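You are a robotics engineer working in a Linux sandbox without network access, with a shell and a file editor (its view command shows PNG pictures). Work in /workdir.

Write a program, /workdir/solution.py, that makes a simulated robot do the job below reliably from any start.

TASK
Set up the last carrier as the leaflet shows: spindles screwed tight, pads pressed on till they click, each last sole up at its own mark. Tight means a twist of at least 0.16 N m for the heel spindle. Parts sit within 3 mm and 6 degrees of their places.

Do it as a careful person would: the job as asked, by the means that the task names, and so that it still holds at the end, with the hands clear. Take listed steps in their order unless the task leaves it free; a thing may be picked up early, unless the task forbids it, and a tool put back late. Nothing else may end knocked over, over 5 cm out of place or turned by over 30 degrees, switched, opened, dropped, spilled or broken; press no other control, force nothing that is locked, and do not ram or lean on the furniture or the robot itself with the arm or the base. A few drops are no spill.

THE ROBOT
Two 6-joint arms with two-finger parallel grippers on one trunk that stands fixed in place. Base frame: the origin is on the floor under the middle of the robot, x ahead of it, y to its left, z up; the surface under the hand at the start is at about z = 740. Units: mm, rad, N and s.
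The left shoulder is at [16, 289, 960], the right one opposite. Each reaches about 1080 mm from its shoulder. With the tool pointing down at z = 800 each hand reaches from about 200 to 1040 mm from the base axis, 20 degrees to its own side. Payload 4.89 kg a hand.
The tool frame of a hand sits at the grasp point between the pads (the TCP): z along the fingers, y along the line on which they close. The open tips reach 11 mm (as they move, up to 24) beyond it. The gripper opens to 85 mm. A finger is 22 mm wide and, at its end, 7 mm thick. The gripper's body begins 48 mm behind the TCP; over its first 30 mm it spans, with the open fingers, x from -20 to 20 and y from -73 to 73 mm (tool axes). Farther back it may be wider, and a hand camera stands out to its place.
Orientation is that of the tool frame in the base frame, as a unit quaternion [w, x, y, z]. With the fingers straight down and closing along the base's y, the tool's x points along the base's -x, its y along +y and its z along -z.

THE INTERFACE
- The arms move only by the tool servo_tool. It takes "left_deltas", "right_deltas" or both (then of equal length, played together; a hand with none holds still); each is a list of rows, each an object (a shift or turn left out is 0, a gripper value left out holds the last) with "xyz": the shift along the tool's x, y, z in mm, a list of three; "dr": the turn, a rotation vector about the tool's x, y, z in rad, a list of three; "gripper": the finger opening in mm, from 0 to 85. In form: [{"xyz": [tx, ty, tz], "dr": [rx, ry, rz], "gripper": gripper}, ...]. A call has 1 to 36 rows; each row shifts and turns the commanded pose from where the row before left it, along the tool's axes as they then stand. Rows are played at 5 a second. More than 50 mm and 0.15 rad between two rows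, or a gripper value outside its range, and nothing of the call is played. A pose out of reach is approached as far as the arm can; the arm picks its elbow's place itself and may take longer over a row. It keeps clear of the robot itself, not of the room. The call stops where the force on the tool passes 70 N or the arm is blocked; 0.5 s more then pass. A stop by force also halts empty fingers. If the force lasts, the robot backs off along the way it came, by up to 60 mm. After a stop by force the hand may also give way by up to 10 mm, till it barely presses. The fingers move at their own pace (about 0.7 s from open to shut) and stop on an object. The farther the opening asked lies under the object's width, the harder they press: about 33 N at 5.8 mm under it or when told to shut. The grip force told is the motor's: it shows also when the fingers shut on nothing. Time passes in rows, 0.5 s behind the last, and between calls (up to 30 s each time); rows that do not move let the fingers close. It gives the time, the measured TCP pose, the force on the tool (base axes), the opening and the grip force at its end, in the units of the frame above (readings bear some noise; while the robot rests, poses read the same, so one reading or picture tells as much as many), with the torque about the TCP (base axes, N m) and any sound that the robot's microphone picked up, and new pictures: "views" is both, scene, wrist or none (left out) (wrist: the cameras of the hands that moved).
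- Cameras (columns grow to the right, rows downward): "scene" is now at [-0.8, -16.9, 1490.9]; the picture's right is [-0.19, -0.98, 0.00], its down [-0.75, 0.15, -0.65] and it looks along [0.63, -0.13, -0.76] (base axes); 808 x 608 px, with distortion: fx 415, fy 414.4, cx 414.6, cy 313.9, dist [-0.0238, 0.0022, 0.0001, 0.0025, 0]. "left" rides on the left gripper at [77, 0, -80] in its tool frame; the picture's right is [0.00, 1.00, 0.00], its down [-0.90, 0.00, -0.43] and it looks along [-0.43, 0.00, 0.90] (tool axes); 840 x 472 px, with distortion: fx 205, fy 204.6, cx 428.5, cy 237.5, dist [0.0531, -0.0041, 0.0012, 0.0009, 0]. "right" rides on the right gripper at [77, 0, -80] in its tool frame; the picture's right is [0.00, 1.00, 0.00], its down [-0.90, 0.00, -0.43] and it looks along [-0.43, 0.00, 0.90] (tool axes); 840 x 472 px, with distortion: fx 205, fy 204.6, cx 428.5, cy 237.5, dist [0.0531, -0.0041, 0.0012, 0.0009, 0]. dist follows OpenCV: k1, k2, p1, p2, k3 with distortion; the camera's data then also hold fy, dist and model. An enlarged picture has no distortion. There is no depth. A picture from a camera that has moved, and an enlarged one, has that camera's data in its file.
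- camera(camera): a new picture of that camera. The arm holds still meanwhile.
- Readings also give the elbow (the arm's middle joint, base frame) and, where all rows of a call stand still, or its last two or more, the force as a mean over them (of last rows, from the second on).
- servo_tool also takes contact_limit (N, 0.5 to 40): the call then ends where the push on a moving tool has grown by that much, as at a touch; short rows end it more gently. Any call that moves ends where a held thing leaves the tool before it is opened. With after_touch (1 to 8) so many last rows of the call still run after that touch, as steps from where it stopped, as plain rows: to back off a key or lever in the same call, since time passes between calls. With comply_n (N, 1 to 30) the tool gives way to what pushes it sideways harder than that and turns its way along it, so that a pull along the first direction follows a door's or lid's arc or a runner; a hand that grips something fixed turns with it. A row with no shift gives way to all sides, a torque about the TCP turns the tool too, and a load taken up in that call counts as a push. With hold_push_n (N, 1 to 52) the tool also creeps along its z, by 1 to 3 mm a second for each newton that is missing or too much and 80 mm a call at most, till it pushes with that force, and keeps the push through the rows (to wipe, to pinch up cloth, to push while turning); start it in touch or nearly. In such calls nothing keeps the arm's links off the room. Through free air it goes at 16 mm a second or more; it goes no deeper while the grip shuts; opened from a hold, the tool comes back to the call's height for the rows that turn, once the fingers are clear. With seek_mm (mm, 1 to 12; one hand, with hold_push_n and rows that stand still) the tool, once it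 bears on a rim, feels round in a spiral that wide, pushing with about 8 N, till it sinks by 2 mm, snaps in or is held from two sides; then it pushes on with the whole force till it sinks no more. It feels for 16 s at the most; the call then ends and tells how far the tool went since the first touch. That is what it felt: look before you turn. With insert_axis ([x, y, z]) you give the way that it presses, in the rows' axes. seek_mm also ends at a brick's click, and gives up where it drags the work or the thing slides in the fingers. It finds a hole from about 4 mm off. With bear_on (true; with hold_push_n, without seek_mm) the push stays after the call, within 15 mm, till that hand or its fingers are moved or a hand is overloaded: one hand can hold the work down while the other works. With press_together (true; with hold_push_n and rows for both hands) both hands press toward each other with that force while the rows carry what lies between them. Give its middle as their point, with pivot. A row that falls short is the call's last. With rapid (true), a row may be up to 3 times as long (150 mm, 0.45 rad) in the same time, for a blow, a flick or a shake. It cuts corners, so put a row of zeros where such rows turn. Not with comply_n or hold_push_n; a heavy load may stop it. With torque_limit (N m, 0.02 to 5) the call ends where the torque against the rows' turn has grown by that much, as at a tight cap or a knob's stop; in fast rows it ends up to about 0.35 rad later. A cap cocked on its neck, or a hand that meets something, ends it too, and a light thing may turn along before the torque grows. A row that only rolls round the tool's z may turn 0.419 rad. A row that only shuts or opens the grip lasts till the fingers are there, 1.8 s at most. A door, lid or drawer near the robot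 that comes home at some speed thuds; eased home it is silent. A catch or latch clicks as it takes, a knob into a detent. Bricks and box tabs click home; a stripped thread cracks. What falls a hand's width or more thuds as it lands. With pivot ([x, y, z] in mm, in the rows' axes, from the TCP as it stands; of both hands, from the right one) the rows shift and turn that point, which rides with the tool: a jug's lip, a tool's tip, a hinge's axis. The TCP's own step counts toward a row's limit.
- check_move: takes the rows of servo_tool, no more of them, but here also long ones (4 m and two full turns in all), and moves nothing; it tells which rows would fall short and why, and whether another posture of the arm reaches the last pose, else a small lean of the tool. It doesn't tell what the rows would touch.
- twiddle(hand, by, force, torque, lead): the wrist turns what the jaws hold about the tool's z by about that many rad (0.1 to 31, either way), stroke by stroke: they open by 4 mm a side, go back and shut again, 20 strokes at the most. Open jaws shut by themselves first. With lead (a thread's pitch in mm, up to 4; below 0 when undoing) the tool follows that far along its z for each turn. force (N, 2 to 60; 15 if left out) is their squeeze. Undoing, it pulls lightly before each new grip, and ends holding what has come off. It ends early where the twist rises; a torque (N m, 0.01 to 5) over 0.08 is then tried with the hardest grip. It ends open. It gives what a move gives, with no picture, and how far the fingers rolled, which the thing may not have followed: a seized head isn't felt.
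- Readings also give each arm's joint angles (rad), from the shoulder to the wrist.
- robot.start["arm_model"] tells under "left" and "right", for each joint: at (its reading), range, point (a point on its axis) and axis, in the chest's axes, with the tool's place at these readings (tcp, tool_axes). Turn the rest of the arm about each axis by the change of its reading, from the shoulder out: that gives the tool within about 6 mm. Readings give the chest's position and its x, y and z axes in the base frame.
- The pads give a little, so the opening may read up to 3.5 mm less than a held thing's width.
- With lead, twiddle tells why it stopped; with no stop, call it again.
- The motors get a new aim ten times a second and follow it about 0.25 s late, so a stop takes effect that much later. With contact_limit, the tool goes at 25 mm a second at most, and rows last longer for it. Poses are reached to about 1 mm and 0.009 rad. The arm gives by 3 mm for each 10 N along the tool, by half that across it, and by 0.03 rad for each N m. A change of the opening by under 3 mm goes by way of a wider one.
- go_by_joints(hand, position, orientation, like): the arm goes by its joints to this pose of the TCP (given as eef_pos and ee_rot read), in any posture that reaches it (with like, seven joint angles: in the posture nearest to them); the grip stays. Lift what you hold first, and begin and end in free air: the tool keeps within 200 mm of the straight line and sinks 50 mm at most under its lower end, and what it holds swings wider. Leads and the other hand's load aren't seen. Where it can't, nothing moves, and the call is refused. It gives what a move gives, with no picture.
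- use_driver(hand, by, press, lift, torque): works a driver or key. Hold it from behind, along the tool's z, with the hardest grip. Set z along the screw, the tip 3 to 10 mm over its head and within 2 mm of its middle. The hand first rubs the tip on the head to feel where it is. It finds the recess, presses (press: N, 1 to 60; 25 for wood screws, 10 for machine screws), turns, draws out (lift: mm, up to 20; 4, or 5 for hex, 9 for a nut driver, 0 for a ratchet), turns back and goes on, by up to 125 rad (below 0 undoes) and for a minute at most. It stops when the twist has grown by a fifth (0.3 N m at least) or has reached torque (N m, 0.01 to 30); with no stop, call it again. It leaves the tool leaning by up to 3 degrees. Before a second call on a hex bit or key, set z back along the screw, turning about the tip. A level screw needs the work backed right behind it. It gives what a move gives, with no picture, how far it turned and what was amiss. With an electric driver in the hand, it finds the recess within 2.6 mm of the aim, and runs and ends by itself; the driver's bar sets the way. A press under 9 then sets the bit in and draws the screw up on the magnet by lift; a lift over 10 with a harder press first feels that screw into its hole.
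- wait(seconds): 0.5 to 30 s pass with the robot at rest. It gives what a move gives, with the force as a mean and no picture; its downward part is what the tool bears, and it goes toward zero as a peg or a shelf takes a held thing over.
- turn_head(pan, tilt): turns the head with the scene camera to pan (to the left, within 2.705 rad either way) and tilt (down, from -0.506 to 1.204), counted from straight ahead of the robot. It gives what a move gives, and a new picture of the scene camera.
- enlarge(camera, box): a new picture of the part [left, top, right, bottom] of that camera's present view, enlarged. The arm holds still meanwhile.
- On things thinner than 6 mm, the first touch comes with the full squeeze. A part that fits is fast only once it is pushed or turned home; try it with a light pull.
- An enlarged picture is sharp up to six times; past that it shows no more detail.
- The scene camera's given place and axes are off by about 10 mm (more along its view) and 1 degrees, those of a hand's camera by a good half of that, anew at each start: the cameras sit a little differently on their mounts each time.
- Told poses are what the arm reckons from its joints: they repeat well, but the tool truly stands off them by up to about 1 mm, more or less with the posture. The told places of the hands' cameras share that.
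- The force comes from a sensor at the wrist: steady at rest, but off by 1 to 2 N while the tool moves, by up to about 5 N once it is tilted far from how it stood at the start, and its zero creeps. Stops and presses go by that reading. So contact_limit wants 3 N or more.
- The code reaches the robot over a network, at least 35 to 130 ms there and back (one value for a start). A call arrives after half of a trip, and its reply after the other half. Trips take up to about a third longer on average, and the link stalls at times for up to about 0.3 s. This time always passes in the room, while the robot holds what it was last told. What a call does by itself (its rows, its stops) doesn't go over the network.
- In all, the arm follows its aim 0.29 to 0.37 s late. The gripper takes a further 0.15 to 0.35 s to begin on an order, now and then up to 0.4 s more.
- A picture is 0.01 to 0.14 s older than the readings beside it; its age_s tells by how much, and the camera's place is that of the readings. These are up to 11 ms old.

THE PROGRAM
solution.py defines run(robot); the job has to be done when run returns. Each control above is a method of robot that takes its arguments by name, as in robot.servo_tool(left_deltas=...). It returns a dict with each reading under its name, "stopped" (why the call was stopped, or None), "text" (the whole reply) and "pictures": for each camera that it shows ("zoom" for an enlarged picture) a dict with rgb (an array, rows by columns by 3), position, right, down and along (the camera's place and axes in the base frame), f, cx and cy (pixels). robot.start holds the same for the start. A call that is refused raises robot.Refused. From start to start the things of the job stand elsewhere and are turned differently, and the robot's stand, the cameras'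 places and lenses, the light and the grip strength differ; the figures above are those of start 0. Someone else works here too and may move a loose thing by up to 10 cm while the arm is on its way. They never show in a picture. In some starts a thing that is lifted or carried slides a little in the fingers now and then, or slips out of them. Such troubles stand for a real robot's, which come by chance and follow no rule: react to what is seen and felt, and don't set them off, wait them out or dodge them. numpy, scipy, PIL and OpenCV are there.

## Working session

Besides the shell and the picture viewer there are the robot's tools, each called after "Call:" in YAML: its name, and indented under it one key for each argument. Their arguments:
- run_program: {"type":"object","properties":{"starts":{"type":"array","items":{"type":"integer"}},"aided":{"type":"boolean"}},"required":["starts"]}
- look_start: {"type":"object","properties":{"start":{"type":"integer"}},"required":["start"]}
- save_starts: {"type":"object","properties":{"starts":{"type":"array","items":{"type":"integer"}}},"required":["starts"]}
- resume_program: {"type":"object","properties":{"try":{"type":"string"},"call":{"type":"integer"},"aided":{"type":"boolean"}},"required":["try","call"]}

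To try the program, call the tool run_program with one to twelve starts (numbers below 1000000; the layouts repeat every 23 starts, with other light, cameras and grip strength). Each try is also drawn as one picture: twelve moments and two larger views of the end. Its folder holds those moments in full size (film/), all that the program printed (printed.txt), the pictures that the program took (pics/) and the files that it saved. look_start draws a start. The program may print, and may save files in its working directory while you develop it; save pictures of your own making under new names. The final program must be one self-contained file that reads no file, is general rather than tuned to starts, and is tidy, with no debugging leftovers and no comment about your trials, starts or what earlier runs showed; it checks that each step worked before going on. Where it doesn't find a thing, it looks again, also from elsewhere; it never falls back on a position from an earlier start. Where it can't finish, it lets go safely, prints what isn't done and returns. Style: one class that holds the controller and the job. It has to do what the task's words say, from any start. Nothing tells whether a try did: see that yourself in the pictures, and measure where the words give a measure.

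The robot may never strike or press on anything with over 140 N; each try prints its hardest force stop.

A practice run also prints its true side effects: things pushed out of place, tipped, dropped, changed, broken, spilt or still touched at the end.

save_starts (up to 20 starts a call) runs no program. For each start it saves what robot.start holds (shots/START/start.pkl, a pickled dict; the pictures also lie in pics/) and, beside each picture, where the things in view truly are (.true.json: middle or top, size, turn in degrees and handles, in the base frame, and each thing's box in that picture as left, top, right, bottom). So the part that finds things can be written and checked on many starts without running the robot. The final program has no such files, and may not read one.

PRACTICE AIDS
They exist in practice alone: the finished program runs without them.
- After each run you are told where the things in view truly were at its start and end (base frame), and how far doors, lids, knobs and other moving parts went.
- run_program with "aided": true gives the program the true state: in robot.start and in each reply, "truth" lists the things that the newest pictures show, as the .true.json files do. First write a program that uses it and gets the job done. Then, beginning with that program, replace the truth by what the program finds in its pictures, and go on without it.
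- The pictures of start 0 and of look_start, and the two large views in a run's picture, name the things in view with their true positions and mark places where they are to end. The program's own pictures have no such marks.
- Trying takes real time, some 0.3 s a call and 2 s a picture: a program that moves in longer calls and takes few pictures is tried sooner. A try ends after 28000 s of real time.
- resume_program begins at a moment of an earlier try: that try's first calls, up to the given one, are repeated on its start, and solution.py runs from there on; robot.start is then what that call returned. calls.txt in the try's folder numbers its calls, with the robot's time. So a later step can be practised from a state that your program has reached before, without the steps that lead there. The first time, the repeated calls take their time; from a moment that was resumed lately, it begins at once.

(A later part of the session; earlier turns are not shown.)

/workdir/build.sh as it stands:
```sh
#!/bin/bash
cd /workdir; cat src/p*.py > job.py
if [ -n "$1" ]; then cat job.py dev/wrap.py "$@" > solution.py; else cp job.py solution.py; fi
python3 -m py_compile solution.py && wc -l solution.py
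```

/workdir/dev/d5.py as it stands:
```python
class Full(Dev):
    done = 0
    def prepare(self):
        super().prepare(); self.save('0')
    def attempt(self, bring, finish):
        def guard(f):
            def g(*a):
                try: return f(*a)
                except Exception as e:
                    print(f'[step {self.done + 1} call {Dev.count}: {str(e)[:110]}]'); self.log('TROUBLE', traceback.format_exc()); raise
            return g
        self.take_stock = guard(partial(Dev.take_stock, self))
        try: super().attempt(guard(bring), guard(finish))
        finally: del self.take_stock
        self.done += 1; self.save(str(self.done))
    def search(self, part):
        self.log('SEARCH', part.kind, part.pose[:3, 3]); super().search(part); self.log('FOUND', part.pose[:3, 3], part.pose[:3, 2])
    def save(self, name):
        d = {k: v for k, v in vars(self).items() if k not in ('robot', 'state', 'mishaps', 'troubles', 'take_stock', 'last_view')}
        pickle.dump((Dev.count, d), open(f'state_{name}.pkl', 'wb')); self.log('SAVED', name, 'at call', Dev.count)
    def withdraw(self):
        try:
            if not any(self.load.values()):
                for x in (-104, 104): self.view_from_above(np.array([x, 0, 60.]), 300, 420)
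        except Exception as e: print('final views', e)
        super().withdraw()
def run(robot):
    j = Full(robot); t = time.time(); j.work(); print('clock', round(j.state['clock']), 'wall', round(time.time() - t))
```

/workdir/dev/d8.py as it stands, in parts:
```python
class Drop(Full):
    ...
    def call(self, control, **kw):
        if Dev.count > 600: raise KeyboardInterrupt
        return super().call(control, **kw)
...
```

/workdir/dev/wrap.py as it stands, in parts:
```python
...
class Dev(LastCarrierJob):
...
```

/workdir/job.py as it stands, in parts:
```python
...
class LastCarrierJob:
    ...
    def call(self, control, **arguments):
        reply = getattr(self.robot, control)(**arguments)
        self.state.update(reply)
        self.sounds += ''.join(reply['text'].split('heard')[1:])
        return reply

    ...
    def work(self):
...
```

Call:
run_program:
  starts: [2,4,6,7,9]
  aided: true

```text
start 2: the program ran to its end; ended at 767 s after 380 calls; force stops 0; side effects: none; picture: runs/026_start2/film.png
truly, at the start (base frame, mm): carrier plate middle [690.0, -68.0, 763.0], turned -135.0 degrees; toe post middle [378.0, -123.0, 799.0], turned -135.0 degrees; left-foot yellow last middle [892.0, 127.0, 779.0], turned -53.0 degrees; toe post middle [335.0, -166.0, 799.0], turned -135.0 degrees; right-foot yellow last middle [403.0, -362.0, 779.0], turned -37.0 degrees; toe post middle [293.0, -208.0, 799.0], turned -135.0 degrees; left-foot blue last middle [984.0, 218.0, 779.0], turned -53.0 degrees; toe post middle [250.0, -250.0, 799.0], turned -135.0 degrees; right-foot blue last middle [496.0, -269.0, 779.0], turned -37.0 degrees; lot tag middle [561.0, 61.0, 774.0], turned -135.0 degrees; heel spindle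 middle [873.0, 372.0, 800.0], turned -135.0 degrees; toe pad middle [660.0, 206.0, 757.0], turned 66.0 degrees; heel spindle middle [830.0, 329.0, 800.0], turned -135.0 degrees; toe pad middle [681.0, 148.0, 757.0], turned 176.0 degrees; heel spindle middle [788.0, 287.0, 800.0], turned -135.0 degrees; toe pad middle [536.0, 4.0, 757.0], turned 124.0 degrees
truly, at the end (base frame, mm): carrier plate middle [690.0, -68.0, 763.0], turned -135.0 degrees; toe post middle [378.0, -123.0, 799.0], turned -135.0 degrees; left-foot yellow last middle [892.0, 127.0, 779.0], turned -53.0 degrees; toe post middle [335.0, -166.0, 799.0], turned -135.0 degrees; right-foot yellow last middle [446.0, -316.0, 779.0], turned 167.0 degrees; toe post middle [293.0, -208.0, 799.0], turned -135.0 degrees; left-foot blue last middle [984.0, 218.0, 779.0], turned -53.0 degrees; toe post middle [250.0, -250.0, 799.0], turned -135.0 degrees; right-foot blue last middle [702.0, -85.0, 793.0], turned 41.0 degrees; lot tag middle [561.0, 61.0, 774.0], turned -135.0 degrees; heel spindle middle [873.0, 372.0, 800.0], turned -135.0 degrees; toe pad middle [660.0, 206.0, 757.0], turned 66.0 degrees; heel spindle middle [830.0, 329.0, 800.0], turned -135.0 degrees; toe pad middle [681.0, 148.0, 757.0], turned 176.0 degrees; heel spindle middle [788.0, 287.0, 800.0], turned -135.0 degrees; toe pad middle [536.0, 4.0, 757.0], turned 124.0 degrees
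put true [341.   3.  17.] 102 seen [343.   1.  20.] 102 126; OK
drop 157 r [ 55.  26. 298.]; [step 2 call 157: the held thing left the tool]
true [222. 134.  14.] 105 seen [218. 135.  17.] 105 165; put true [388. -15.  17.] 102 seen [389. -14.  18.] 103 210; OK
drop 220 r [381. -40. 149.]; [step 3 call 220: the held thing left the tool]
true [377. -42.  17.] 102 seen [378. -41.  20.] 102 229; put true [343.   6.  17.] 102 seen [344.   5.  19.] 102 274; OK
drop 305 r [178.  33. 312.]; [step 4 call 305: the held thing left the tool]
true [220.  -6.  35.] 157 seen [221.  -7.  37.] 157 313; put true [348.   2.  17.] 102 seen [348.   1.  19.] 102 380; OK
clock 767 wall 1773

start 4: the program ran to its end; ended at 670 s after 345 calls; force stops 0; side effects: none; picture: runs/026_start4/film.png
truly, at the start (base frame, mm): carrier plate middle [765.0, -68.0, 763.0], turned -135.0 degrees; toe post middle [452.0, -124.0, 799.0], turned -135.0 degrees; left-foot yellow last middle [966.0, 127.0, 779.0], turned -53.0 degrees; toe post middle [410.0, -167.0, 799.0], turned -135.0 degrees; right-foot yellow last middle [479.0, -362.0, 779.0], turned -37.0 degrees; toe post middle [368.0, -209.0, 799.0], turned -135.0 degrees; left-foot blue last middle [1057.0, 219.0, 779.0], turned -53.0 degrees; toe post middle [325.0, -252.0, 799.0], turned -135.0 degrees; right-foot blue last middle [571.0, -270.0, 779.0], turned -37.0 degrees; lot tag middle [636.0, 60.0, 774.0], turned -135.0 degrees; heel spindle middle [946.0, 372.0, 800.0], turned -135.0 degrees; toe pad middle [728.0, 201.0, 757.0], turned -70.0 degrees; heel spindle middle [904.0, 330.0, 800.0], turned -135.0 degrees; toe pad middle [683.0, 104.0, 757.0], turned 172.0 degrees; heel spindle middle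 [861.0, 287.0, 800.0], turned -135.0 degrees; toe pad middle [647.0, 21.0, 757.0], turned -10.0 degrees
truly, at the end (base frame, mm): carrier plate middle [765.0, -68.0, 763.0], turned -135.0 degrees; toe post middle [452.0, -124.0, 799.0], turned -135.0 degrees; left-foot yellow last middle [966.0, 127.0, 779.0], turned -53.0 degrees; toe post middle [410.0, -167.0, 799.0], turned -135.0 degrees; right-foot yellow last middle [508.0, -309.0, 779.0], turned -73.0 degrees; toe post middle [368.0, -209.0, 799.0], turned -135.0 degrees; left-foot blue last middle [1057.0, 219.0, 779.0], turned -53.0 degrees; toe post middle [325.0, -252.0, 799.0], turned -135.0 degrees; right-foot blue last middle [771.0, -79.0, 793.0], turned 45.0 degrees; lot tag middle [636.0, 60.0, 774.0], turned -135.0 degrees; heel spindle middle [946.0, 372.0, 800.0], turned -135.0 degrees; toe pad middle [728.0, 201.0, 757.0], turned -70.0 degrees; heel spindle middle [904.0, 330.0, 800.0], turned -135.0 degrees; toe pad middle [683.0, 104.0, 757.0], turned 172.0 degrees; heel spindle middle [861.0, 287.0, 800.0], turned -135.0 degrees; toe pad middle [647.0, 21.0, 757.0], turned -10.0 degrees
put true [349. -12.  16.] 102 seen [351.  -8.  17.] 102 123; OK
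drop 152 l [108. -11. 259.]; [step 2 call 152: the held thing left the tool]
true [196.  19.  34.] 157 seen [195.  22.  35.] 157 165; put true [349. -12.  16.] 102 seen [351.  -9.  17.] 102 236; OK
put true [350. -13.  16.] 102 seen [352. -10.  17.] 103 281; OK
drop 291 r [375. -21.  94.]; [step 4 call 291: the held thing left the tool]
true [352. -25.  16.] 102 seen [354. -22.  18.] 102 300; put true [351. -13.  16.] 102 seen [352. -10.  17.] 102 345; OK
clock 670 wall 1484

start 6: the program ran to its end; ended at 748 s after 358 calls; force stops 0; side effects: none; picture: runs/026_start6/film.png
truly, at the start (base frame, mm): carrier plate middle [761.0, -68.0, 763.0], turned -135.0 degrees; toe post middle [448.0, -123.0, 799.0], turned -135.0 degrees; left-foot yellow last middle [963.0, 127.0, 779.0], turned -53.0 degrees; toe post middle [406.0, -166.0, 799.0], turned -135.0 degrees; right-foot yellow last middle [474.0, -362.0, 779.0], turned -37.0 degrees; toe post middle [363.0, -208.0, 799.0], turned -135.0 degrees; left-foot blue last middle [1054.0, 218.0, 779.0], turned -53.0 degrees; toe post middle [321.0, -250.0, 799.0], turned -135.0 degrees; right-foot blue last middle [566.0, -269.0, 779.0], turned -37.0 degrees; lot tag middle [632.0, 61.0, 774.0], turned -135.0 degrees; heel spindle middle [943.0, 372.0, 800.0], turned -135.0 degrees; toe pad middle [726.0, 193.0, 757.0], turned -138.0 degrees; heel spindle middle [901.0, 329.0, 800.0], turned -135.0 degrees; toe pad middle [694.0, 155.0, 757.0], turned 127.0 degrees; heel spindle middle [858.0, 287.0, 800.0], turned -135.0 degrees; toe pad middle [525.0, -11.0, 757.0], turned 170.0 degrees
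truly, at the end (base frame, mm): carrier plate middle [761.0, -68.0, 763.0], turned -135.0 degrees; toe post middle [448.0, -123.0, 799.0], turned -135.0 degrees; left-foot yellow last middle [963.0, 127.0, 779.0], turned -53.0 degrees; toe post middle [406.0, -166.0, 799.0], turned -135.0 degrees; right-foot yellow last middle [507.0, -306.0, 779.0], turned -72.0 degrees; toe post middle [363.0, -208.0, 799.0], turned -135.0 degrees; left-foot blue last middle [1054.0, 218.0, 779.0], turned -53.0 degrees; toe post middle [321.0, -250.0, 799.0], turned -135.0 degrees; right-foot blue last middle [772.0, -69.0, 793.0], turned -134.0 degrees; lot tag middle [632.0, 61.0, 774.0], turned -135.0 degrees; heel spindle middle [943.0, 372.0, 800.0], turned -135.0 degrees; toe pad middle [726.0, 193.0, 757.0], turned -138.0 degrees; heel spindle middle [901.0, 329.0, 800.0], turned -135.0 degrees; toe pad middle [694.0, 155.0, 757.0], turned 127.0 degrees; heel spindle middle [858.0, 287.0, 800.0], turned -135.0 degrees; toe pad middle [525.0, -11.0, 757.0], turned 170.0 degrees
drop 88 r [384. -32. 157.]; [step 1 call 88: the held thing left the tool]
true [382. -33.  16.] 102 seen [383. -33.  18.] 102 97; put true [343.  -3.  16.] 102 seen [345.  -3.  17.] 102 142; OK
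drop 171 l [149. -16. 260.]; [step 2 call 171: the held thing left the tool]
true [222.  29.  27.] 106 seen [222.  30.  29.] 107 181; put true [348.   6.  16.] 102 seen [348.   4.  19.] 102 226; OK
drop 238 l [336.  36. 132.]; [step 3 call 238: the held thing left the tool]
true [355.  68.  16.] 102 seen [355.  66.  17.] 102 249; put true [346.  -9.  16.] 102 seen [347.  -9.  17.] 102 294; OK
drop 304 r [371. -31. 115.]; [step 4 call 304: the held thing left the tool]
true [355. -44.  16.] 102 seen [356. -44.  18.] 102 313; put true [348. -11.  16.] 102 seen [348. -11.  17.] 102 358; OK
clock 748 wall 1638

start 7: the program ran to its end; ended at 527 s after 268 calls; force stops 0; side effects: none; picture: runs/026_start7/film.png
truly, at the start (base frame, mm): carrier plate middle [486.0, 490.0, 763.0], turned -90.0 degrees; toe post middle [304.0, 230.0, 799.0], turned -90.0 degrees; left-foot yellow last middle [491.0, 770.0, 779.0], turned -8.0 degrees; toe post middle [304.0, 170.0, 799.0], turned -90.0 degrees; right-foot yellow last middle [491.0, 80.0, 779.0], turned 8.0 degrees; toe post middle [304.0, 110.0, 799.0], turned -90.0 degrees; left-foot blue last middle [491.0, 900.0, 779.0], turned -8.0 degrees; toe post middle [304.0, 50.0, 799.0], turned -90.0 degrees; right-foot blue last middle [491.0, 210.0, 779.0], turned 8.0 degrees; lot tag middle [304.0, 490.0, 774.0], turned -90.0 degrees; heel spindle middle [304.0, 930.0, 800.0], turned -90.0 degrees; toe pad middle [290.0, 649.0, 757.0], turned -64.0 degrees; heel spindle middle [304.0, 870.0, 800.0], turned -90.0 degrees; toe pad middle [285.0, 597.0, 757.0], turned 175.0 degrees; heel spindle middle [304.0, 810.0, 800.0], turned -90.0 degrees; toe pad middle [289.0, 353.0, 757.0], turned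 -36.0 degrees
truly, at the end (base frame, mm): carrier plate middle [486.0, 490.0, 763.0], turned -90.0 degrees; toe post middle [304.0, 230.0, 799.0], turned -90.0 degrees; left-foot yellow last middle [491.0, 770.0, 779.0], turned -8.0 degrees; toe post middle [304.0, 170.0, 799.0], turned -90.0 degrees; right-foot yellow last middle [495.0, 494.0, 793.0], turned -89.0 degrees; toe post middle [304.0, 110.0, 799.0], turned -90.0 degrees; left-foot blue last middle [491.0, 900.0, 779.0], turned -8.0 degrees; toe post middle [304.0, 50.0, 799.0], turned -90.0 degrees; right-foot blue last middle [477.0, 102.0, 779.0], turned -27.0 degrees; lot tag middle [304.0, 490.0, 774.0], turned -90.0 degrees; heel spindle middle [304.0, 930.0, 800.0], turned -90.0 degrees; toe pad middle [290.0, 649.0, 757.0], turned -64.0 degrees; heel spindle middle [304.0, 870.0, 800.0], turned -90.0 degrees; toe pad middle [285.0, 597.0, 757.0], turned 175.0 degrees; heel spindle middle [304.0, 810.0, 800.0], turned -90.0 degrees; toe pad middle [289.0, 353.0, 757.0], turned -36.0 degrees
put true [387. -12.  17.] 102 seen [389. -11.  20.] 102 116; OK
drop 126 l [411.  -5.  72.]; [step 2 call 126: the held thing left the tool]
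true [388. -15.  17.] 102 seen [388. -14.  20.] 102 135; put true [388. -11.  17.] 102 seen [389. -11.  20.] 103 178; OK
put true [388. -11.  17.] 102 seen [389. -11.  20.] 103 223; OK
put true [388. -10.  17.] 102 seen [390. -10.  20.] 102 268; OK
clock 526 wall 1154

start 9: the program ran to its end; ended at 643 s after 322 calls; force stops 0; side effects: none; picture: runs/026_start9/film.png
truly, at the start (base frame, mm): carrier plate middle [726.0, -104.0, 763.0], turned -135.0 degrees; toe post middle [413.0, -158.0, 799.0], turned -135.0 degrees; left-foot yellow last middle [927.0, 91.0, 779.0], turned -53.0 degrees; toe post middle [370.0, -201.0, 799.0], turned -135.0 degrees; right-foot yellow last middle [439.0, -397.0, 779.0], turned -37.0 degrees; toe post middle [328.0, -243.0, 799.0], turned -135.0 degrees; left-foot blue last middle [1019.0, 183.0, 779.0], turned -53.0 degrees; toe post middle [286.0, -286.0, 799.0], turned -135.0 degrees; right-foot blue last middle [531.0, -305.0, 779.0], turned -37.0 degrees; lot tag middle [597.0, 25.0, 774.0], turned -135.0 degrees; heel spindle middle [908.0, 336.0, 800.0], turned -135.0 degrees; toe pad middle [724.0, 153.0, 757.0], turned -135.0 degrees; heel spindle middle [866.0, 294.0, 800.0], turned -135.0 degrees; toe pad middle [581.0, 70.0, 754.0], turned 107.0 degrees; heel spindle middle [823.0, 252.0, 800.0], turned -135.0 degrees; toe pad middle [561.0, -68.0, 757.0], turned 106.0 degrees
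truly, at the end (base frame, mm): carrier plate middle [726.0, -104.0, 763.0], turned -135.0 degrees; toe post middle [413.0, -158.0, 799.0], turned -135.0 degrees; left-foot yellow last middle [927.0, 91.0, 779.0], turned -53.0 degrees; toe post middle [370.0, -201.0, 799.0], turned -135.0 degrees; right-foot yellow last middle [483.0, -350.0, 779.0], turned 165.0 degrees; toe post middle [328.0, -243.0, 799.0], turned -135.0 degrees; left-foot blue last middle [1019.0, 183.0, 779.0], turned -53.0 degrees; toe post middle [286.0, -286.0, 799.0], turned -135.0 degrees; right-foot blue last middle [716.0, -96.0, 793.0], turned -145.0 degrees; lot tag middle [597.0, 25.0, 774.0], turned -135.0 degrees; heel spindle middle [908.0, 336.0, 800.0], turned -135.0 degrees; toe pad middle [724.0, 153.0, 757.0], turned -135.0 degrees; heel spindle middle [866.0, 294.0, 800.0], turned -135.0 degrees; toe pad middle [581.0, 70.0, 754.0], turned 107.0 degrees; heel spindle middle [823.0, 252.0, 800.0], turned -135.0 degrees; toe pad middle [561.0, -68.0, 757.0], turned 106.0 degrees
put true [343.   4.  17.] 102 seen [344.   3.  20.] 102 123; OK
drop 154 r [-25.  -1. 270.]; [step 2 call 154: the held thing left the tool]
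true [ 44. 103.  29.] 103 seen [ 44. 104.  32.] 102 165; put true [347. -13.  17.] 102 seen [347. -12.  17.] 102 210; OK
put true [344.   3.  17.] 102 seen [344.   2.  20.] 102 255; OK
drop 267 l [335.  18. 172.]; [step 4 call 267: the held thing left the tool]
true [363.  49.  17.] 102 seen [360.  48.  19.] 102 277; put true [346.   3.  17.] 102 seen [346.   2.  19.] 102 322; OK
clock 643 wall 1439
```

```bash
cd /workdir; python3 - <<'EOF'
s=open('/workdir/dev/d5.py').read()
if 'KeyboardInterrupt' not in s:
    s=s.replace("    done = 0\n","    done = 0\n    def call(self, control, **kw):\n        if Dev.count > 1700: raise KeyboardInterrupt\n        return super().call(control, **kw)\n",1)
    s=s.replace("j.work(); print('clock'","\n    try: j.work()\n    except KeyboardInterrupt: print('budget')\n    print('clock'").replace("t = time.time(); \n","t = time.time()\n")
open('/workdir/dev/d5.py','w').write(s)
EOF
tail -7 dev/d5.py; ./build.sh dev/d5.py
```

```text
        except Exception as e: print('final views', e)
        super().withdraw()
def run(robot):
    j = Full(robot); t = time.time()
    try: j.work()
    except KeyboardInterrupt: print('budget')
    print('clock', round(j.state['clock']), 'wall', round(time.time() - t))
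2200 solution.py
```

Call:
run_program:
  starts: [26,33,28,49,24]
  aided: true

```text
start 26: the program ran to its end; ended at 1776 s after 870 calls; force stops 0; side effects: none; picture: runs/027_start26/film.png
truly, at the start (base frame, mm): carrier plate middle [832.0, -68.0, 763.0], turned -135.0 degrees; toe post middle [519.0, -123.0, 799.0], turned -135.0 degrees; left-foot yellow last middle [1033.0, 127.0, 779.0], turned -53.0 degrees; toe post middle [477.0, -166.0, 799.0], turned -135.0 degrees; right-foot yellow last middle [545.0, -362.0, 779.0], turned -37.0 degrees; toe post middle [434.0, -208.0, 799.0], turned -135.0 degrees; left-foot blue last middle [1125.0, 218.0, 779.0], turned -53.0 degrees; toe post middle [392.0, -250.0, 799.0], turned -135.0 degrees; right-foot blue last middle [637.0, -269.0, 779.0], turned -37.0 degrees; lot tag middle [703.0, 61.0, 774.0], turned -135.0 degrees; heel spindle middle [1014.0, 372.0, 800.0], turned -135.0 degrees; toe pad middle [868.0, 189.0, 757.0], turned -20.0 degrees; heel spindle middle [972.0, 329.0, 800.0], turned -135.0 degrees; toe pad middle [728.0, 114.0, 757.0], turned -30.0 degrees; heel spindle middle [929.0, 287.0, 800.0], turned -135.0 degrees; toe pad middle [663.0, 22.0, 757.0], turned 76.0 degrees
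truly, at the end (base frame, mm): carrier plate middle [832.0, -68.0, 763.0], turned -135.0 degrees; toe post middle [998.0, -13.0, 791.0], turned -14.0 degrees; left-foot yellow last middle [717.0, -304.0, 789.0], turned -21.0 degrees; toe post middle [924.0, -86.0, 791.0], turned -151.0 degrees; right-foot yellow last middle [879.0, -42.0, 840.0], turned -44.0 degrees; toe post middle [850.0, -160.0, 791.0], turned -135.0 degrees; left-foot blue last middle [808.0, -118.0, 840.0], turned -45.0 degrees; toe post middle [777.0, -233.0, 791.0], turned -134.0 degrees; right-foot blue last middle [734.0, -192.0, 840.0], turned -45.0 degrees; lot tag middle [762.0, 3.0, 788.0], turned -135.0 degrees; heel spindle middle [684.0, -141.0, 792.0], turned -172.0 degrees; toe pad middle [998.0, -13.0, 832.0], turned -35.0 degrees; heel spindle middle [758.0, -68.0, 792.0], turned -24.0 degrees; toe pad middle [924.0, -86.0, 832.0], turned -61.0 degrees; heel spindle middle [831.0, 6.0, 792.0], turned -79.0 degrees; toe pad middle [850.0, -160.0, 832.0], turned 60.0 degrees
[step 16 call 731: the last is out of reach]
[step 16 call 760: the left arm did not get to its goal]
[step 17 call 843: the last is out of reach]
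[step 17 call 847: the last is out of reach]
[step 17 call 851: the last is out of reach]
[step 17 call 855: the last is out of reach]
[step 17 call 859: the last is out of reach]
Stopped because the last is out of reach. Not done: last 4, check at mark 1, check at mark 2, check at mark 3, check at mark 4.
clock 1776 wall 2123

start 33: the program ran to its end; ended at 1635 s after 880 calls; force stops 0; side effects: none; picture: runs/027_start33/film.png
truly, at the start (base frame, mm): carrier plate middle [832.0, -68.0, 763.0], turned -135.0 degrees; toe post middle [519.0, -123.0, 799.0], turned -135.0 degrees; left-foot yellow last middle [1033.0, 127.0, 779.0], turned -53.0 degrees; toe post middle [477.0, -165.0, 799.0], turned -135.0 degrees; right-foot yellow last middle [545.0, -362.0, 779.0], turned -37.0 degrees; toe post middle [434.0, -208.0, 799.0], turned -135.0 degrees; left-foot blue last middle [1125.0, 219.0, 779.0], turned -53.0 degrees; toe post middle [392.0, -250.0, 799.0], turned -135.0 degrees; right-foot blue last middle [637.0, -269.0, 779.0], turned -37.0 degrees; lot tag middle [703.0, 61.0, 774.0], turned -135.0 degrees; heel spindle middle [1014.0, 372.0, 800.0], turned -135.0 degrees; toe pad middle [776.0, 153.0, 757.0], turned -143.0 degrees; heel spindle middle [972.0, 330.0, 800.0], turned -135.0 degrees; toe pad middle [781.0, 84.0, 757.0], turned 168.0 degrees; heel spindle middle [929.0, 287.0, 800.0], turned -135.0 degrees; toe pad middle [614.0, -36.0, 757.0], turned -51.0 degrees
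truly, at the end (base frame, mm): carrier plate middle [831.0, -68.0, 763.0], turned -135.0 degrees; toe post middle [997.0, -13.0, 791.0], turned -31.0 degrees; left-foot yellow last middle [952.0, 32.0, 840.0], turned -45.0 degrees; toe post middle [924.0, -86.0, 791.0], turned -150.0 degrees; right-foot yellow last middle [879.0, -42.0, 840.0], turned -45.0 degrees; toe post middle [851.0, -160.0, 791.0], turned -135.0 degrees; left-foot blue last middle [807.0, -117.0, 840.0], turned -45.0 degrees; toe post middle [777.0, -233.0, 791.0], turned -135.0 degrees; right-foot blue last middle [734.0, -192.0, 840.0], turned -44.0 degrees; lot tag middle [761.0, 1.0, 788.0], turned -135.0 degrees; heel spindle middle [684.0, -141.0, 792.0], turned -169.0 degrees; toe pad middle [924.0, -86.0, 832.0], turned -158.0 degrees; heel spindle middle [757.0, -68.0, 792.0], turned -52.0 degrees; toe pad middle [851.0, -160.0, 832.0], turned 153.0 degrees; heel spindle middle [831.0, 6.0, 792.0], turned -126.0 degrees; toe pad middle [777.0, -233.0, 832.0], turned -67.0 degrees
[step 17 call 769: the left arm did not get to its goal]
The carrier is set up.
clock 1635 wall 1981

start 28: the program ran to its end; ended at 1655 s after 867 calls; force stops 0; side effects: none; picture: runs/027_start28/film.png
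truly, at the start (base frame, mm): carrier plate middle [797.0, -104.0, 763.0], turned -135.0 degrees; toe post middle [484.0, -158.0, 799.0], turned -135.0 degrees; left-foot yellow last middle [998.0, 92.0, 779.0], turned -53.0 degrees; toe post middle [441.0, -201.0, 799.0], turned -135.0 degrees; right-foot yellow last middle [509.0, -397.0, 779.0], turned -37.0 degrees; toe post middle [399.0, -243.0, 799.0], turned -135.0 degrees; left-foot blue last middle [1090.0, 183.0, 779.0], turned -53.0 degrees; toe post middle [356.0, -286.0, 799.0], turned -135.0 degrees; right-foot blue last middle [602.0, -305.0, 779.0], turned -37.0 degrees; lot tag middle [668.0, 25.0, 774.0], turned -135.0 degrees; heel spindle middle [979.0, 337.0, 800.0], turned -135.0 degrees; toe pad middle [809.0, 134.0, 757.0], turned -81.0 degrees; heel spindle middle [936.0, 294.0, 800.0], turned -135.0 degrees; toe pad middle [737.0, 96.0, 757.0], turned -97.0 degrees; heel spindle middle [894.0, 252.0, 800.0], turned -135.0 degrees; toe pad middle [557.0, -48.0, 757.0], turned -128.0 degrees
truly, at the end (base frame, mm): carrier plate middle [796.0, -104.0, 763.0], turned -135.0 degrees; toe post middle [889.0, -122.0, 791.0], turned -135.0 degrees; left-foot yellow last middle [917.0, -4.0, 840.0], turned -45.0 degrees; toe post middle [815.0, -196.0, 791.0], turned -135.0 degrees; right-foot yellow last middle [843.0, -78.0, 840.0], turned -45.0 degrees; toe post middle [741.0, -270.0, 791.0], turned -135.0 degrees; left-foot blue last middle [772.0, -153.0, 840.0], turned -45.0 degrees; toe post middle [962.0, -48.0, 791.0], turned 75.0 degrees; right-foot blue last middle [699.0, -228.0, 840.0], turned -45.0 degrees; lot tag middle [726.0, -35.0, 788.0], turned -135.0 degrees; heel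 spindle middle [649.0, -177.0, 792.0], turned -177.0 degrees; toe pad middle [741.0, -270.0, 832.0], turned -111.0 degrees; heel spindle middle [722.0, -103.0, 792.0], turned -116.0 degrees; toe pad middle [962.0, -48.0, 832.0], turned -127.0 degrees; heel spindle middle [869.0, 44.0, 792.0], turned 8.0 degrees; toe pad middle [889.0, -122.0, 832.0], turned -143.0 degrees
The carrier is set up.
clock 1655 wall 2023

start 49: the program ran to its end; ended at 1837 s after 945 calls; force stops 0; side effects: none; picture: runs/027_start49/film.png
truly, at the start (base frame, mm): carrier plate middle [832.0, -68.0, 763.0], turned -135.0 degrees; toe post middle [519.0, -123.0, 799.0], turned -135.0 degrees; left-foot yellow last middle [1033.0, 127.0, 779.0], turned -53.0 degrees; toe post middle [477.0, -166.0, 799.0], turned -135.0 degrees; right-foot yellow last middle [545.0, -362.0, 779.0], turned -37.0 degrees; toe post middle [434.0, -208.0, 799.0], turned -135.0 degrees; left-foot blue last middle [1125.0, 218.0, 779.0], turned -53.0 degrees; toe post middle [392.0, -250.0, 799.0], turned -135.0 degrees; right-foot blue last middle [637.0, -269.0, 779.0], turned -37.0 degrees; lot tag middle [703.0, 61.0, 774.0], turned -135.0 degrees; heel spindle middle [1014.0, 372.0, 800.0], turned -135.0 degrees; toe pad middle [868.0, 189.0, 757.0], turned -20.0 degrees; heel spindle middle [972.0, 329.0, 800.0], turned -135.0 degrees; toe pad middle [728.0, 114.0, 757.0], turned -30.0 degrees; heel spindle middle [929.0, 287.0, 800.0], turned -135.0 degrees; toe pad middle [663.0, 22.0, 757.0], turned 76.0 degrees
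truly, at the end (base frame, mm): carrier plate middle [833.0, -69.0, 763.0], turned -135.0 degrees; toe post middle [999.0, -14.0, 791.0], turned -15.0 degrees; left-foot yellow last middle [955.0, 31.0, 840.0], turned -45.0 degrees; toe post middle [925.0, -87.0, 791.0], turned -135.0 degrees; right-foot yellow last middle [880.0, -43.0, 840.0], turned -46.0 degrees; toe post middle [851.0, -160.0, 791.0], turned -146.0 degrees; left-foot blue last middle [809.0, -118.0, 840.0], turned -46.0 degrees; toe post middle [777.0, -234.0, 791.0], turned -136.0 degrees; right-foot blue last middle [735.0, -192.0, 840.0], turned -45.0 degrees; lot tag middle [763.0, 1.0, 788.0], turned -135.0 degrees; heel spindle middle [685.0, -141.0, 792.0], turned -109.0 degrees; toe pad middle [777.0, -234.0, 832.0], turned -5.0 degrees; heel spindle middle [759.0, -68.0, 792.0], turned -38.0 degrees; toe pad middle [925.0, -87.0, 832.0], turned -60.0 degrees; heel spindle middle [833.0, 5.0, 792.0], turned -75.0 degrees; toe pad middle [999.0, -14.0, 832.0], turned 46.0 degrees
[step 4 call 299: the left arm was stopped: stopped in row 21 (left hand): the held thing left the tool; the commanded pose is n]
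[step 7 call 429: the right arm was stopped: stopped in row 7 (right hand): the held thing left the tool; the commanded pose is ]
The carrier is set up.
clock 1837 wall 2252

start 24: the program ran to its end; ended at 1834 s after 981 calls; force stops 0; side effects: none; picture: runs/027_start24/film.png
truly, at the start (base frame, mm): carrier plate middle [797.0, -33.0, 763.0], turned -135.0 degrees; toe post middle [484.0, -88.0, 799.0], turned -135.0 degrees; left-foot yellow last middle [998.0, 162.0, 779.0], turned -53.0 degrees; toe post middle [441.0, -130.0, 799.0], turned -135.0 degrees; right-foot yellow last middle [509.0, -326.0, 779.0], turned -37.0 degrees; toe post middle [399.0, -173.0, 799.0], turned -135.0 degrees; left-foot blue last middle [1090.0, 254.0, 779.0], turned -53.0 degrees; toe post middle [356.0, -215.0, 799.0], turned -135.0 degrees; right-foot blue last middle [602.0, -234.0, 779.0], turned -37.0 degrees; lot tag middle [668.0, 96.0, 774.0], turned -135.0 degrees; heel spindle middle [979.0, 407.0, 800.0], turned -135.0 degrees; toe pad middle [810.0, 242.0, 757.0], turned 56.0 degrees; heel spindle middle [936.0, 365.0, 800.0], turned -135.0 degrees; toe pad middle [737.0, 106.0, 757.0], turned -18.0 degrees; heel spindle middle [894.0, 322.0, 800.0], turned -135.0 degrees; toe pad middle [633.0, 51.0, 757.0], turned 104.0 degrees
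truly, at the end (base frame, mm): carrier plate middle [797.0, -33.0, 763.0], turned -135.0 degrees; toe post middle [888.0, -51.0, 791.0], turned -149.0 degrees; left-foot yellow last middle [918.0, 67.0, 840.0], turned -46.0 degrees; toe post middle [815.0, -124.0, 791.0], turned -150.0 degrees; right-foot yellow last middle [844.0, -7.0, 840.0], turned -45.0 degrees; toe post middle [742.0, -198.0, 791.0], turned -150.0 degrees; left-foot blue last middle [774.0, -82.0, 840.0], turned -45.0 degrees; right-foot blue last middle [698.0, -157.0, 840.0], turned -46.0 degrees; lot tag middle [726.0, 37.0, 788.0], turned -135.0 degrees; heel spindle middle [649.0, -106.0, 792.0], turned -175.0 degrees; toe pad middle [742.0, -198.0, 832.0], turned -3.0 degrees; heel spindle middle [796.0, 41.0, 792.0], turned -74.0 degrees; toe pad middle [962.0, 22.0, 832.0], turned -4.0 degrees; heel spindle middle [723.0, -32.0, 792.0], turned -160.0 degrees; toe pad middle [888.0, -51.0, 832.0], turned 90.0 degrees; heel spindle middle [870.0, 115.0, 792.0], turned -49.0 degrees
[step 14 call 573: the last does not go on its spindle]
[step 14 call 615: the last does not go on its spindle]
The carrier is set up.
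clock 1834 wall 2177
```

```bash
cd /workdir; ./lg 027_start26 700 790 | cut -c1-170
```

```text
700 look left confirm/view_of
 fit seen_at last 0.98 [155.02 18.56 78.49] moved [0.27 -0.24 -0.51] [-0.01 0 0.01]
SAVED 15 at call 700
702 travel/move l 30 [-295.5 17.5 119.9] F [-0.4 1.3 -0.1] w 85.1 0.1
703 look left approach/view_of
 fit settle_last last 0.89 [-280.76 3.57 19.55] moved [-0.58 -1.48 -0.05] [0 0 0]
704 approach/move l 6 [-296.5 16.7 79.1] F [-0.4 1.5 0] w 85.1 0.0
705 pick/feel l 10 {7} [-296.7 16.4 30.7] F [-0.3 1 0.1] w 85.1 0.1
706 pick/move l 3 [-296.6 16.4 30.6] F [-0.4 1.5 0] w 85.1 0.0
707 take/fingers l 2 [-296.8 16.5 34.4] F [-1.9 0.8 3.3] w 60.7 27.3
708 rise/move l 9 [-295.4 16.4 80.5] F [-0.3 1 -5.1] w 56.3 28.7
710 travel/move l 7 [-296.1 16.9 260.3] F [-0.6 1.2 -5.5] w 54.8 29.2
712 travel/move l 36 [181.6 53.7 291.9] F [-1.6 0.2 -4.6] w 54.8 28.9
713 travel/move l 14 [309.7 10.7 258.9] F [-1.1 -0.2 -4.9] w 54.8 28.7
715 travel/move l 5 [309.5 10.2 159.5] F [-1.2 0.1 -5] w 54.8 29.3
716 lay_down/feel l 19 {5} [309.4 10.3 126.4] F [-1.8 0.5 -1.5] w 54.8 29.2 TOUCH9 
717 lay_down/fingers l 2 [309.2 10.4 126.4] F [-1 -0.1 -3.2] w 54.8 9.4
718 lay_down/feel l 33 {20} [309.7 11.0 121.1] F [-0.4 0.3 -4.2] w 56.3 15.1 TOUCH7 
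719 let_go/fingers l 2 [310.4 10.2 123.0] F [-1.3 -0.1 -0.9] w 85.1 0.1
720 rise/move l 4 [309.6 9.8 182.4] F [-1.4 0 0.3] w 85.1 0.1
722 travel/move l 24 [-154.9 -10.4 152.8] F [-0.7 0.7 -0.3] w 85.1 0.1
723 look left inspect/view_of
 fit relocate spindle 0.70 [-156.73 -52.78 0] moved [-0.9 -0.04 0] [0 0 0]
725 travel/move l 23 [-249.9 -759.5 355.5] F [-0.3 -0.8 -0.5] w 85.1 0.1
727 travel/move r 16 [305.2 15.4 119.8] F [-0.1 -1.1 -0.3] w 85.1 0.1
728 look right approach/view_of
 fit settle_last last 0.04 [354.46 -11.98 19.59] moved [24.23 -21.88 -0.01] [0 0 0.07]
 fit settle_last last 0.05 [355.37 -19.23 19.27] moved [1.05 -7.4 -0.31] [-0.07 -0.07 -0.13]
 fit settle_last last 0.16 [363.67 -21.48 18.83] moved [8.32 -2.22 -0.42] [-0.05 -0.06 0.13]
 fit settle_last last 0.17 [367.25 -20.12 18.94] moved [3.57 1.4 0.12] [0.01 0 0.04]
SEARCH last [330 10 18.53]
730 travel/move r 10 [242.2 51.4 248.6] F [0.6 -1.4 -0.6] w 85.1 0.1
731 look right <genexpr>/view_from_above
FOUND [247.74 85.71 28.83] [0.88 0.43 -0.2]
TROUBLE Traceback (most recent call last):
732 free_hands/fingers r 2 [242.3 51.4 248.6] F [0.7 -0.9 -1] w 85.1 0.1
734 travel/move r 9 [0.7 -51.8 335.8] F [0.7 -1.6 -0.4] w 85.1 0.2
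735 look right follow_plate/view_from_above
 fit follow_plate plate 0.72 [0.04 -0.55 0] moved [0.04 -0.55 0] [0 0 0]
737 travel/move r 24 [779.6 172.6 359.1] F [0.7 -1.6 -1] w 85.1 0.1
739 travel/move l 24 [-416.4 -15.6 122.1] F [-0.5 1.8 0.4] w 85.1 0.1
740 look left approach/view_of
 fit settle_last last 0.81 [-409.7 2.61 19.56] moved [-0.03 -0.9 -0.04] [0 0 -0.01]
741 approach/move l 5 [-414.7 -15.7 89.1] F [-0.5 1.7 0.2] w 85.1 0.0
742 drag/feel l 18 {5} [-415.3 -15.9 39.9] F [-0.6 1.1 0.3] w 85.1 0.2 TOUCH18 
743 drag/move l 3 [-414.9 -15.9 43.1] F [-0.5 1.8 -0.2] w 85.1 0.0
744 drag/fingers l 2 [-413.9 -14.8 51.6] F [1 3.7 7.7] w 68.0 14.6
745 bring_last/drag l 21 [-378.5 -25.8 54.9] F [3.9 2.3 1.9] w 63.1 2.5 stopped in row 9 (left hand): the held thing left the tool; the commanded pose is now the measured
746 drag/fingers l 2 [-380.1 -26 55.5] F [-0.3 1.8 -0.1] w 85.1 0.0
747 rise/move l 4 [-380.7 -26.4 103.3] F [-0.6 1.6 -0.4] w 85.1 0.0
SEARCH last [-293.79 -28.45 19.56]
749 travel/move l 9 [-204.9 -129.9 229.4] F [0.6 -0.3 -0.6] w 85.1 0.1
750 look left <genexpr>/view_from_above
FOUND [-377.92 -8.23 19.66] [0.98 0.03 -0.2]
752 travel/move l 9 [-381 -27.1 120.8] F [-0.8 0.9 0.9] w 85.1 0.0
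753 look left approach/view_of
 fit settle_last last 0.82 [-378.04 -9.15 19.59] moved [-0.1 -0.92 -0.02] [0 0 0]
754 approach/move l 5 [-380.6 -28.1 92.6] F [-0.7 0.9 0.2] w 85.1 0.1
755 drag/feel l 18 {5} [-380.7 -27.9 40.6] F [-1.4 1.4 4] w 85.1 0.7
756 drag/move l 3 [-379.9 -28.7 41.3] F [-1.4 1.5 0.7] w 85.1 0.0
757 drag/fingers l 2 [-379.0 -27.2 51.4] F [0.5 1.5 10.9] w 69.3 16.5
758 bring_last/drag l 16 [-298.2 -51.0 53.8] F [-11.9 5.8 16.6] w 65.1 9.3
759 drag/fingers l 2 [-298.3 -50.9 55.2] F [-0.9 0.6 0.2] w 85.1 0.0
760 rise/move l 4 [-294.6 -50.8 92.0] F [-0.7 0.7 -0.1] w 85.1 0.0
TROUBLE Traceback (most recent call last):
761 free_hands/fingers l 2 [-294.6 -50.8 92.0] F [-0.5 0.8 0.2] w 85.1 0.1
762 take_stock/free_hands l 16 {15} [-294.7 -51.2 171.7] F [-0.7 1 -0.1] w 85.1 0.1
764 travel/move l 11 [-1.0 -72.1 331.4] F [0.5 -0.7 -0.3] w 85.1 0.0
765 look left follow_plate/view_from_above
 fit follow_plate plate 0.59 [-0.7 -0.9 0] moved [-0.7 -0.9 0] [0 0 0]
767 travel/move l 13 [-380.6 -28.3 120.1] F [-0.8 0.5 0.8] w 85.1 0.0
768 look left approach/view_of
 fit settle_last last 0.00 [-385.42 -6.95 19.61] moved [-7.37 2.14 0] [0 0 -0.09]
SEARCH last [-378.04 -9.15 19.59]
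770 travel/move l 8 [-288.3 -143.5 211.8] F [0.8 0.2 -0.9] w 85.1 0.0
771 look left <genexpr>/view_from_above
FOUND [-302.66 -33.4 19.67] [0.97 0.09 -0.21]
773 travel/move l 24 [-323.3 -19.3 120.2] F [-0.6 0.1 0.2] w 85.1 0.0
774 look left approach/view_of
 fit settle_last last 0.86 [-302.59 -34.25 19.56] moved [0.08 -0.89 -0.05] [0 0 0]
775 approach/move l 6 [-323.0 -19.8 73.0] F [-0.4 0.3 0.1] w 85.1 0.1
776 pick/feel l 10 {7} [-323.6 -20.4 25.3] F [-0.4 0.3 0.6] w 85.1 0.1
777 pick/move l 3 [-322.8 -19.8 25.1] F [-0.5 0.1 0.2] w 85.1 0.0
778 take/fingers l 2 [-323.1 -19.9 26.7] F [-1.4 -0.7 2.1] w 60.7 27.6
779 rise/move l 9 [-322.6 -19.8 75.3] F [-0.5 0.2 -5.4] w 60.5 28.1
781 travel/move l 7 [-312.6 -37.0 260.5] F [-0.2 0.2 -5.1] w 60.5 27.4
783 travel/move l 20 [395.8 30.8 259.3] F [0 0.5 -5.6] w 60.5 28.2
785 travel/move l 5 [395.7 30.2 154.1] F [0 1.2 -5.5] w 60.5 27.7
786 lay_down/feel l 19 {5} [395.3 31.6 59.9] F [-0.4 0.8 -5.3] w 60.5 27.5
787 lay_down/feel l 16 {5} [395.8 31.0 26.8] F [-0.1 0.3 -2.6] w 60.5 27.6 TOUCH14 
788 let_go/fingers l 2 [395.7 30.9 26.8] F [-0.3 1 -0.5] w 85.1 0.2
789 rise/move l 4 [395.7 30.8 87.0] F [-0.3 0.7 -0.4] w 85.1 0.0
```

```bash
cd /workdir; ./lg 027_start33 735 790 | cut -c1-250; grep -A22 TROUBLE runs/027_start33/log.txt | grep "in " | tail -8
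```

```text
735 travel/move l 4 [-155.5 -11.3 186.1] F [0.2 0.6 -5.6] w 64.4 39.1
736 look left set_last/line_up
 sight glimpse last 0.84 in tool [-19.45 -1.15 31.19] moved [-0.14 -0.25 -0.62] [0 0 0]
737 line_up/move l 3 [-155.6 -11.4 186.1] F [0.3 -0.1 -4.8] w 64.4 39.1
738 line_up/feel l 7 {6} [-156.0 -10.6 153.6] F [0.3 -0.1 -4.9] w 64.4 38.6
739 thread_on/move l 3 [-155.5 -9.8 149.8] F [0.4 0.4 -5.2] w 64.4 39.5
740 thread_on/force l 3 [-155.6 -9.8 149.8] F [0.5 0.3 -5.2] w 64.4 38.9
741 thread_on/feel l 17 {3.5} [-155.7 -8.9 143.0] F [0.2 0.9 -5.5] w 64.4 38.6 TOUCH10 
742 thread_on/force l 3 [-155.7 -8.9 143.0] F [0.5 0.5 -5] w 64.4 38.2
743 thread_on/move l 3 [-155.6 -8.6 143.2] F [0.3 0.6 -5.4] w 64.4 38.4
744 thread_on/feel l 11 {3.8} [-155.5 -9.3 135.3] F [0.4 0.6 -5.4] w 63.7 38.9 TOUCH11 
745 press/feel l 18 {7} [-155.5 -8.6 122.9] F [0.2 1.1 -4.4] w 63.7 38.5 TOUCH10 
746 push_home/force l 3 [-155.3 -9.3 123.4] F [1 2.2 -4.1] w 63.7 39.0
747 push_home/move l 3 [-155.4 -10.8 123.8] F [0.1 2.4 -4.5] w 63.7 39.0
748 press/feel l 13 {9} [-155.2 -10.3 116.4] F [0 -0.1 -2.5] w 63.7 38.4 TOUCH9 
749 push_home/force l 3 [-155.2 -10.8 116.7] F [0.4 1.1 -3.2] w 63.7 38.8
750 push_home/move l 3 [-155.5 -12.8 117.1] F [0.7 1.8 -4.7] w 63.7 38.6
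751 press/feel l 10 {12} [-155.6 -13.2 104.1] F [1.6 -3.7 2.7] w 63.7 39.0
752 let_go/fingers l 2 [-155.6 -13.4 104.3] F [0.6 0.3 -0.8] w 76.8 0.1
753 rise/move l 5 [-155.1 -12.3 188.0] F [0.5 0.2 0.2] w 76.8 0.0
754 press_on/move l 4 [-155.0 -73.0 188.2] F [0.3 0.4 -0.3] w 0.0 31.1
755 press_on/feel l 28 {12} [-155.1 -73.3 154.4] F [0.4 0.6 1.5] w 0.0 30.5 TOUCH23 
756 rise/move l 3 [-155.1 -73.1 173.6] F [0.5 0.4 -0.1] w 0.0 30.6
757 press_on/fingers l 2 [-155.3 -73.1 173.5] F [0.1 0.7 0] w 60.0 0.2
758 rise/move l 3 [-155.3 -73.1 173.5] F [0.2 0.6 0] w 60.0 0.1
759 look left confirm/view_of
 fit seen_at last 0.97 [-155.03 15.17 79.94] moved [-0.16 -1.08 0.94] [0 0.01 0]
SAVED 16 at call 759
761 travel/move l 27 [-414.1 -13.9 120.0] F [3.6 -0.6 0.3] w 85.1 0.0
762 look left approach/view_of
 fit settle_last last 0.86 [-409.71 5.34 19.54] moved [0.12 0.54 -0.07] [0.01 0 -0.01]
763 approach/move l 5 [-414.7 -13.1 93.0] F [3.3 -0.6 0.2] w 85.1 0.0
764 drag/feel l 19 {5} [-415.8 -14.0 41.5] F [2.5 -0.4 3.7] w 85.1 0.4
765 drag/move l 3 [-415.7 -14.5 41.6] F [1.7 0.9 1.8] w 85.1 0.3
766 drag/fingers l 2 [-414.9 -14.1 44.2] F [3.3 0 4] w 80.7 38.9
767 bring_last/drag l 21 [-303.4 -44.9 54.8] F [-9.5 1.6 19.2] w 66.0 15.1
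768 drag/fingers l 2 [-302.7 -44.9 56.9] F [3.2 -1 0.5] w 85.1 0.1
769 rise/move l 4 [-299.1 -44.9 92.5] F [3.5 -0.8 0.2] w 85.1 0.0
TROUBLE Traceback (most recent call last):
770 free_hands/fingers l 2 [-299.1 -44.9 92.4] F [3.6 -0.7 0] w 85.1 0.0
771 take_stock/free_hands l 16 {15} [-299.0 -44.7 172.7] F [3.3 -0.7 0.1] w 85.1 0.1
773 travel/move l 11 [0.1 -72.3 329.7] F [1.1 0.1 0.1] w 85.1 0.0
774 look left follow_plate/view_from_above
 fit follow_plate plate 0.43 [-0.88 -1.29 0] moved [-0.88 -1.29 0] [0 0 0]
 fit <genexpr> plate 0.32 [177.44 -12.3 0] moved [5.44 -2.3 0] [0 0 0]
 fit <genexpr> plate 0.51 [35.39 -1.18 0] moved [1.39 2.82 0] [0 0 0]
 fit <genexpr> plate 0.34 [177.54 -10.58 0] moved [5.54 -0.58 0] [0 0 -0.01]
 fit <genexpr> plate 0.45 [165.47 -0.93 0] moved [-0.53 3.07 0] [0 0 0]
 fit <genexpr> plate 0.32 [178.16 -11.3 0] moved [0.16 -1.3 0] [0 0 0]
 fit <genexpr> plate 0.33 [177.66 -13.79 0] moved [-0.34 2.21 0] [0 0 0]
776 travel/move l 14 [-414.5 -14.2 120.0] F [3.1 -0.8 0.8] w 85.1 0.0
777 look left approach/view_of
 fit settle_last last 0.00 [-409.7 5.33 19.61] moved [0 0 0] [0 0 0]
SEARCH last [-409.71 5.34 19.54]
779 travel/move l 8 [-319.8 -129.3 211.8] F [1.2 -0.2 -0.2] w 85.1 0.0
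780 look left <genexpr>/view_from_above
FOUND [-304.59 -26.6 19.72] [0.98 -0.07 -0.21]
782 travel/move l 6 [-321.7 -10.3 119.1] F [1.1 -0.1 0.4] w 85.1 0.1
783 look left approach/view_of
 fit settle_last last 0.77 [-305.02 -26.29 19.65] moved [-0.44 0.33 0.04] [0 0 0]
784 approach/move l 6 [-323.1 -10.0 75.0] F [1.7 -0.4 0.6] w 85.1 0.0
785 pick/feel l 10 {7} [-322.9 -10.3 27.0] F [1.8 -0.1 0.2] w 85.1 0.1
786 pick/move l 3 [-322.1 -9.8 27.0] F [1.4 -0.2 0.2] w 85.1 0.0
787 take/fingers l 2 [-323.2 -10.3 30.3] F [0.5 -1.1 3] w 62.3 36.6
788 rise/move l 9 [-322.6 -9.9 75.8] F [1.5 -0.1 -5.4] w 62.3 36.8
790 travel/move l 7 [-322.9 -9.2 260.8] F [1.8 -0.4 -5] w 62.3 37.0
  File "solution.py", line 2177, in g
  File "solution.py", line 1977, in set_last
  File "solution.py", line 1907, in bring_last
  File "solution.py", line 1839, in drag
  File "solution.py", line 592, in rise
  File "solution.py", line 509, in move
```

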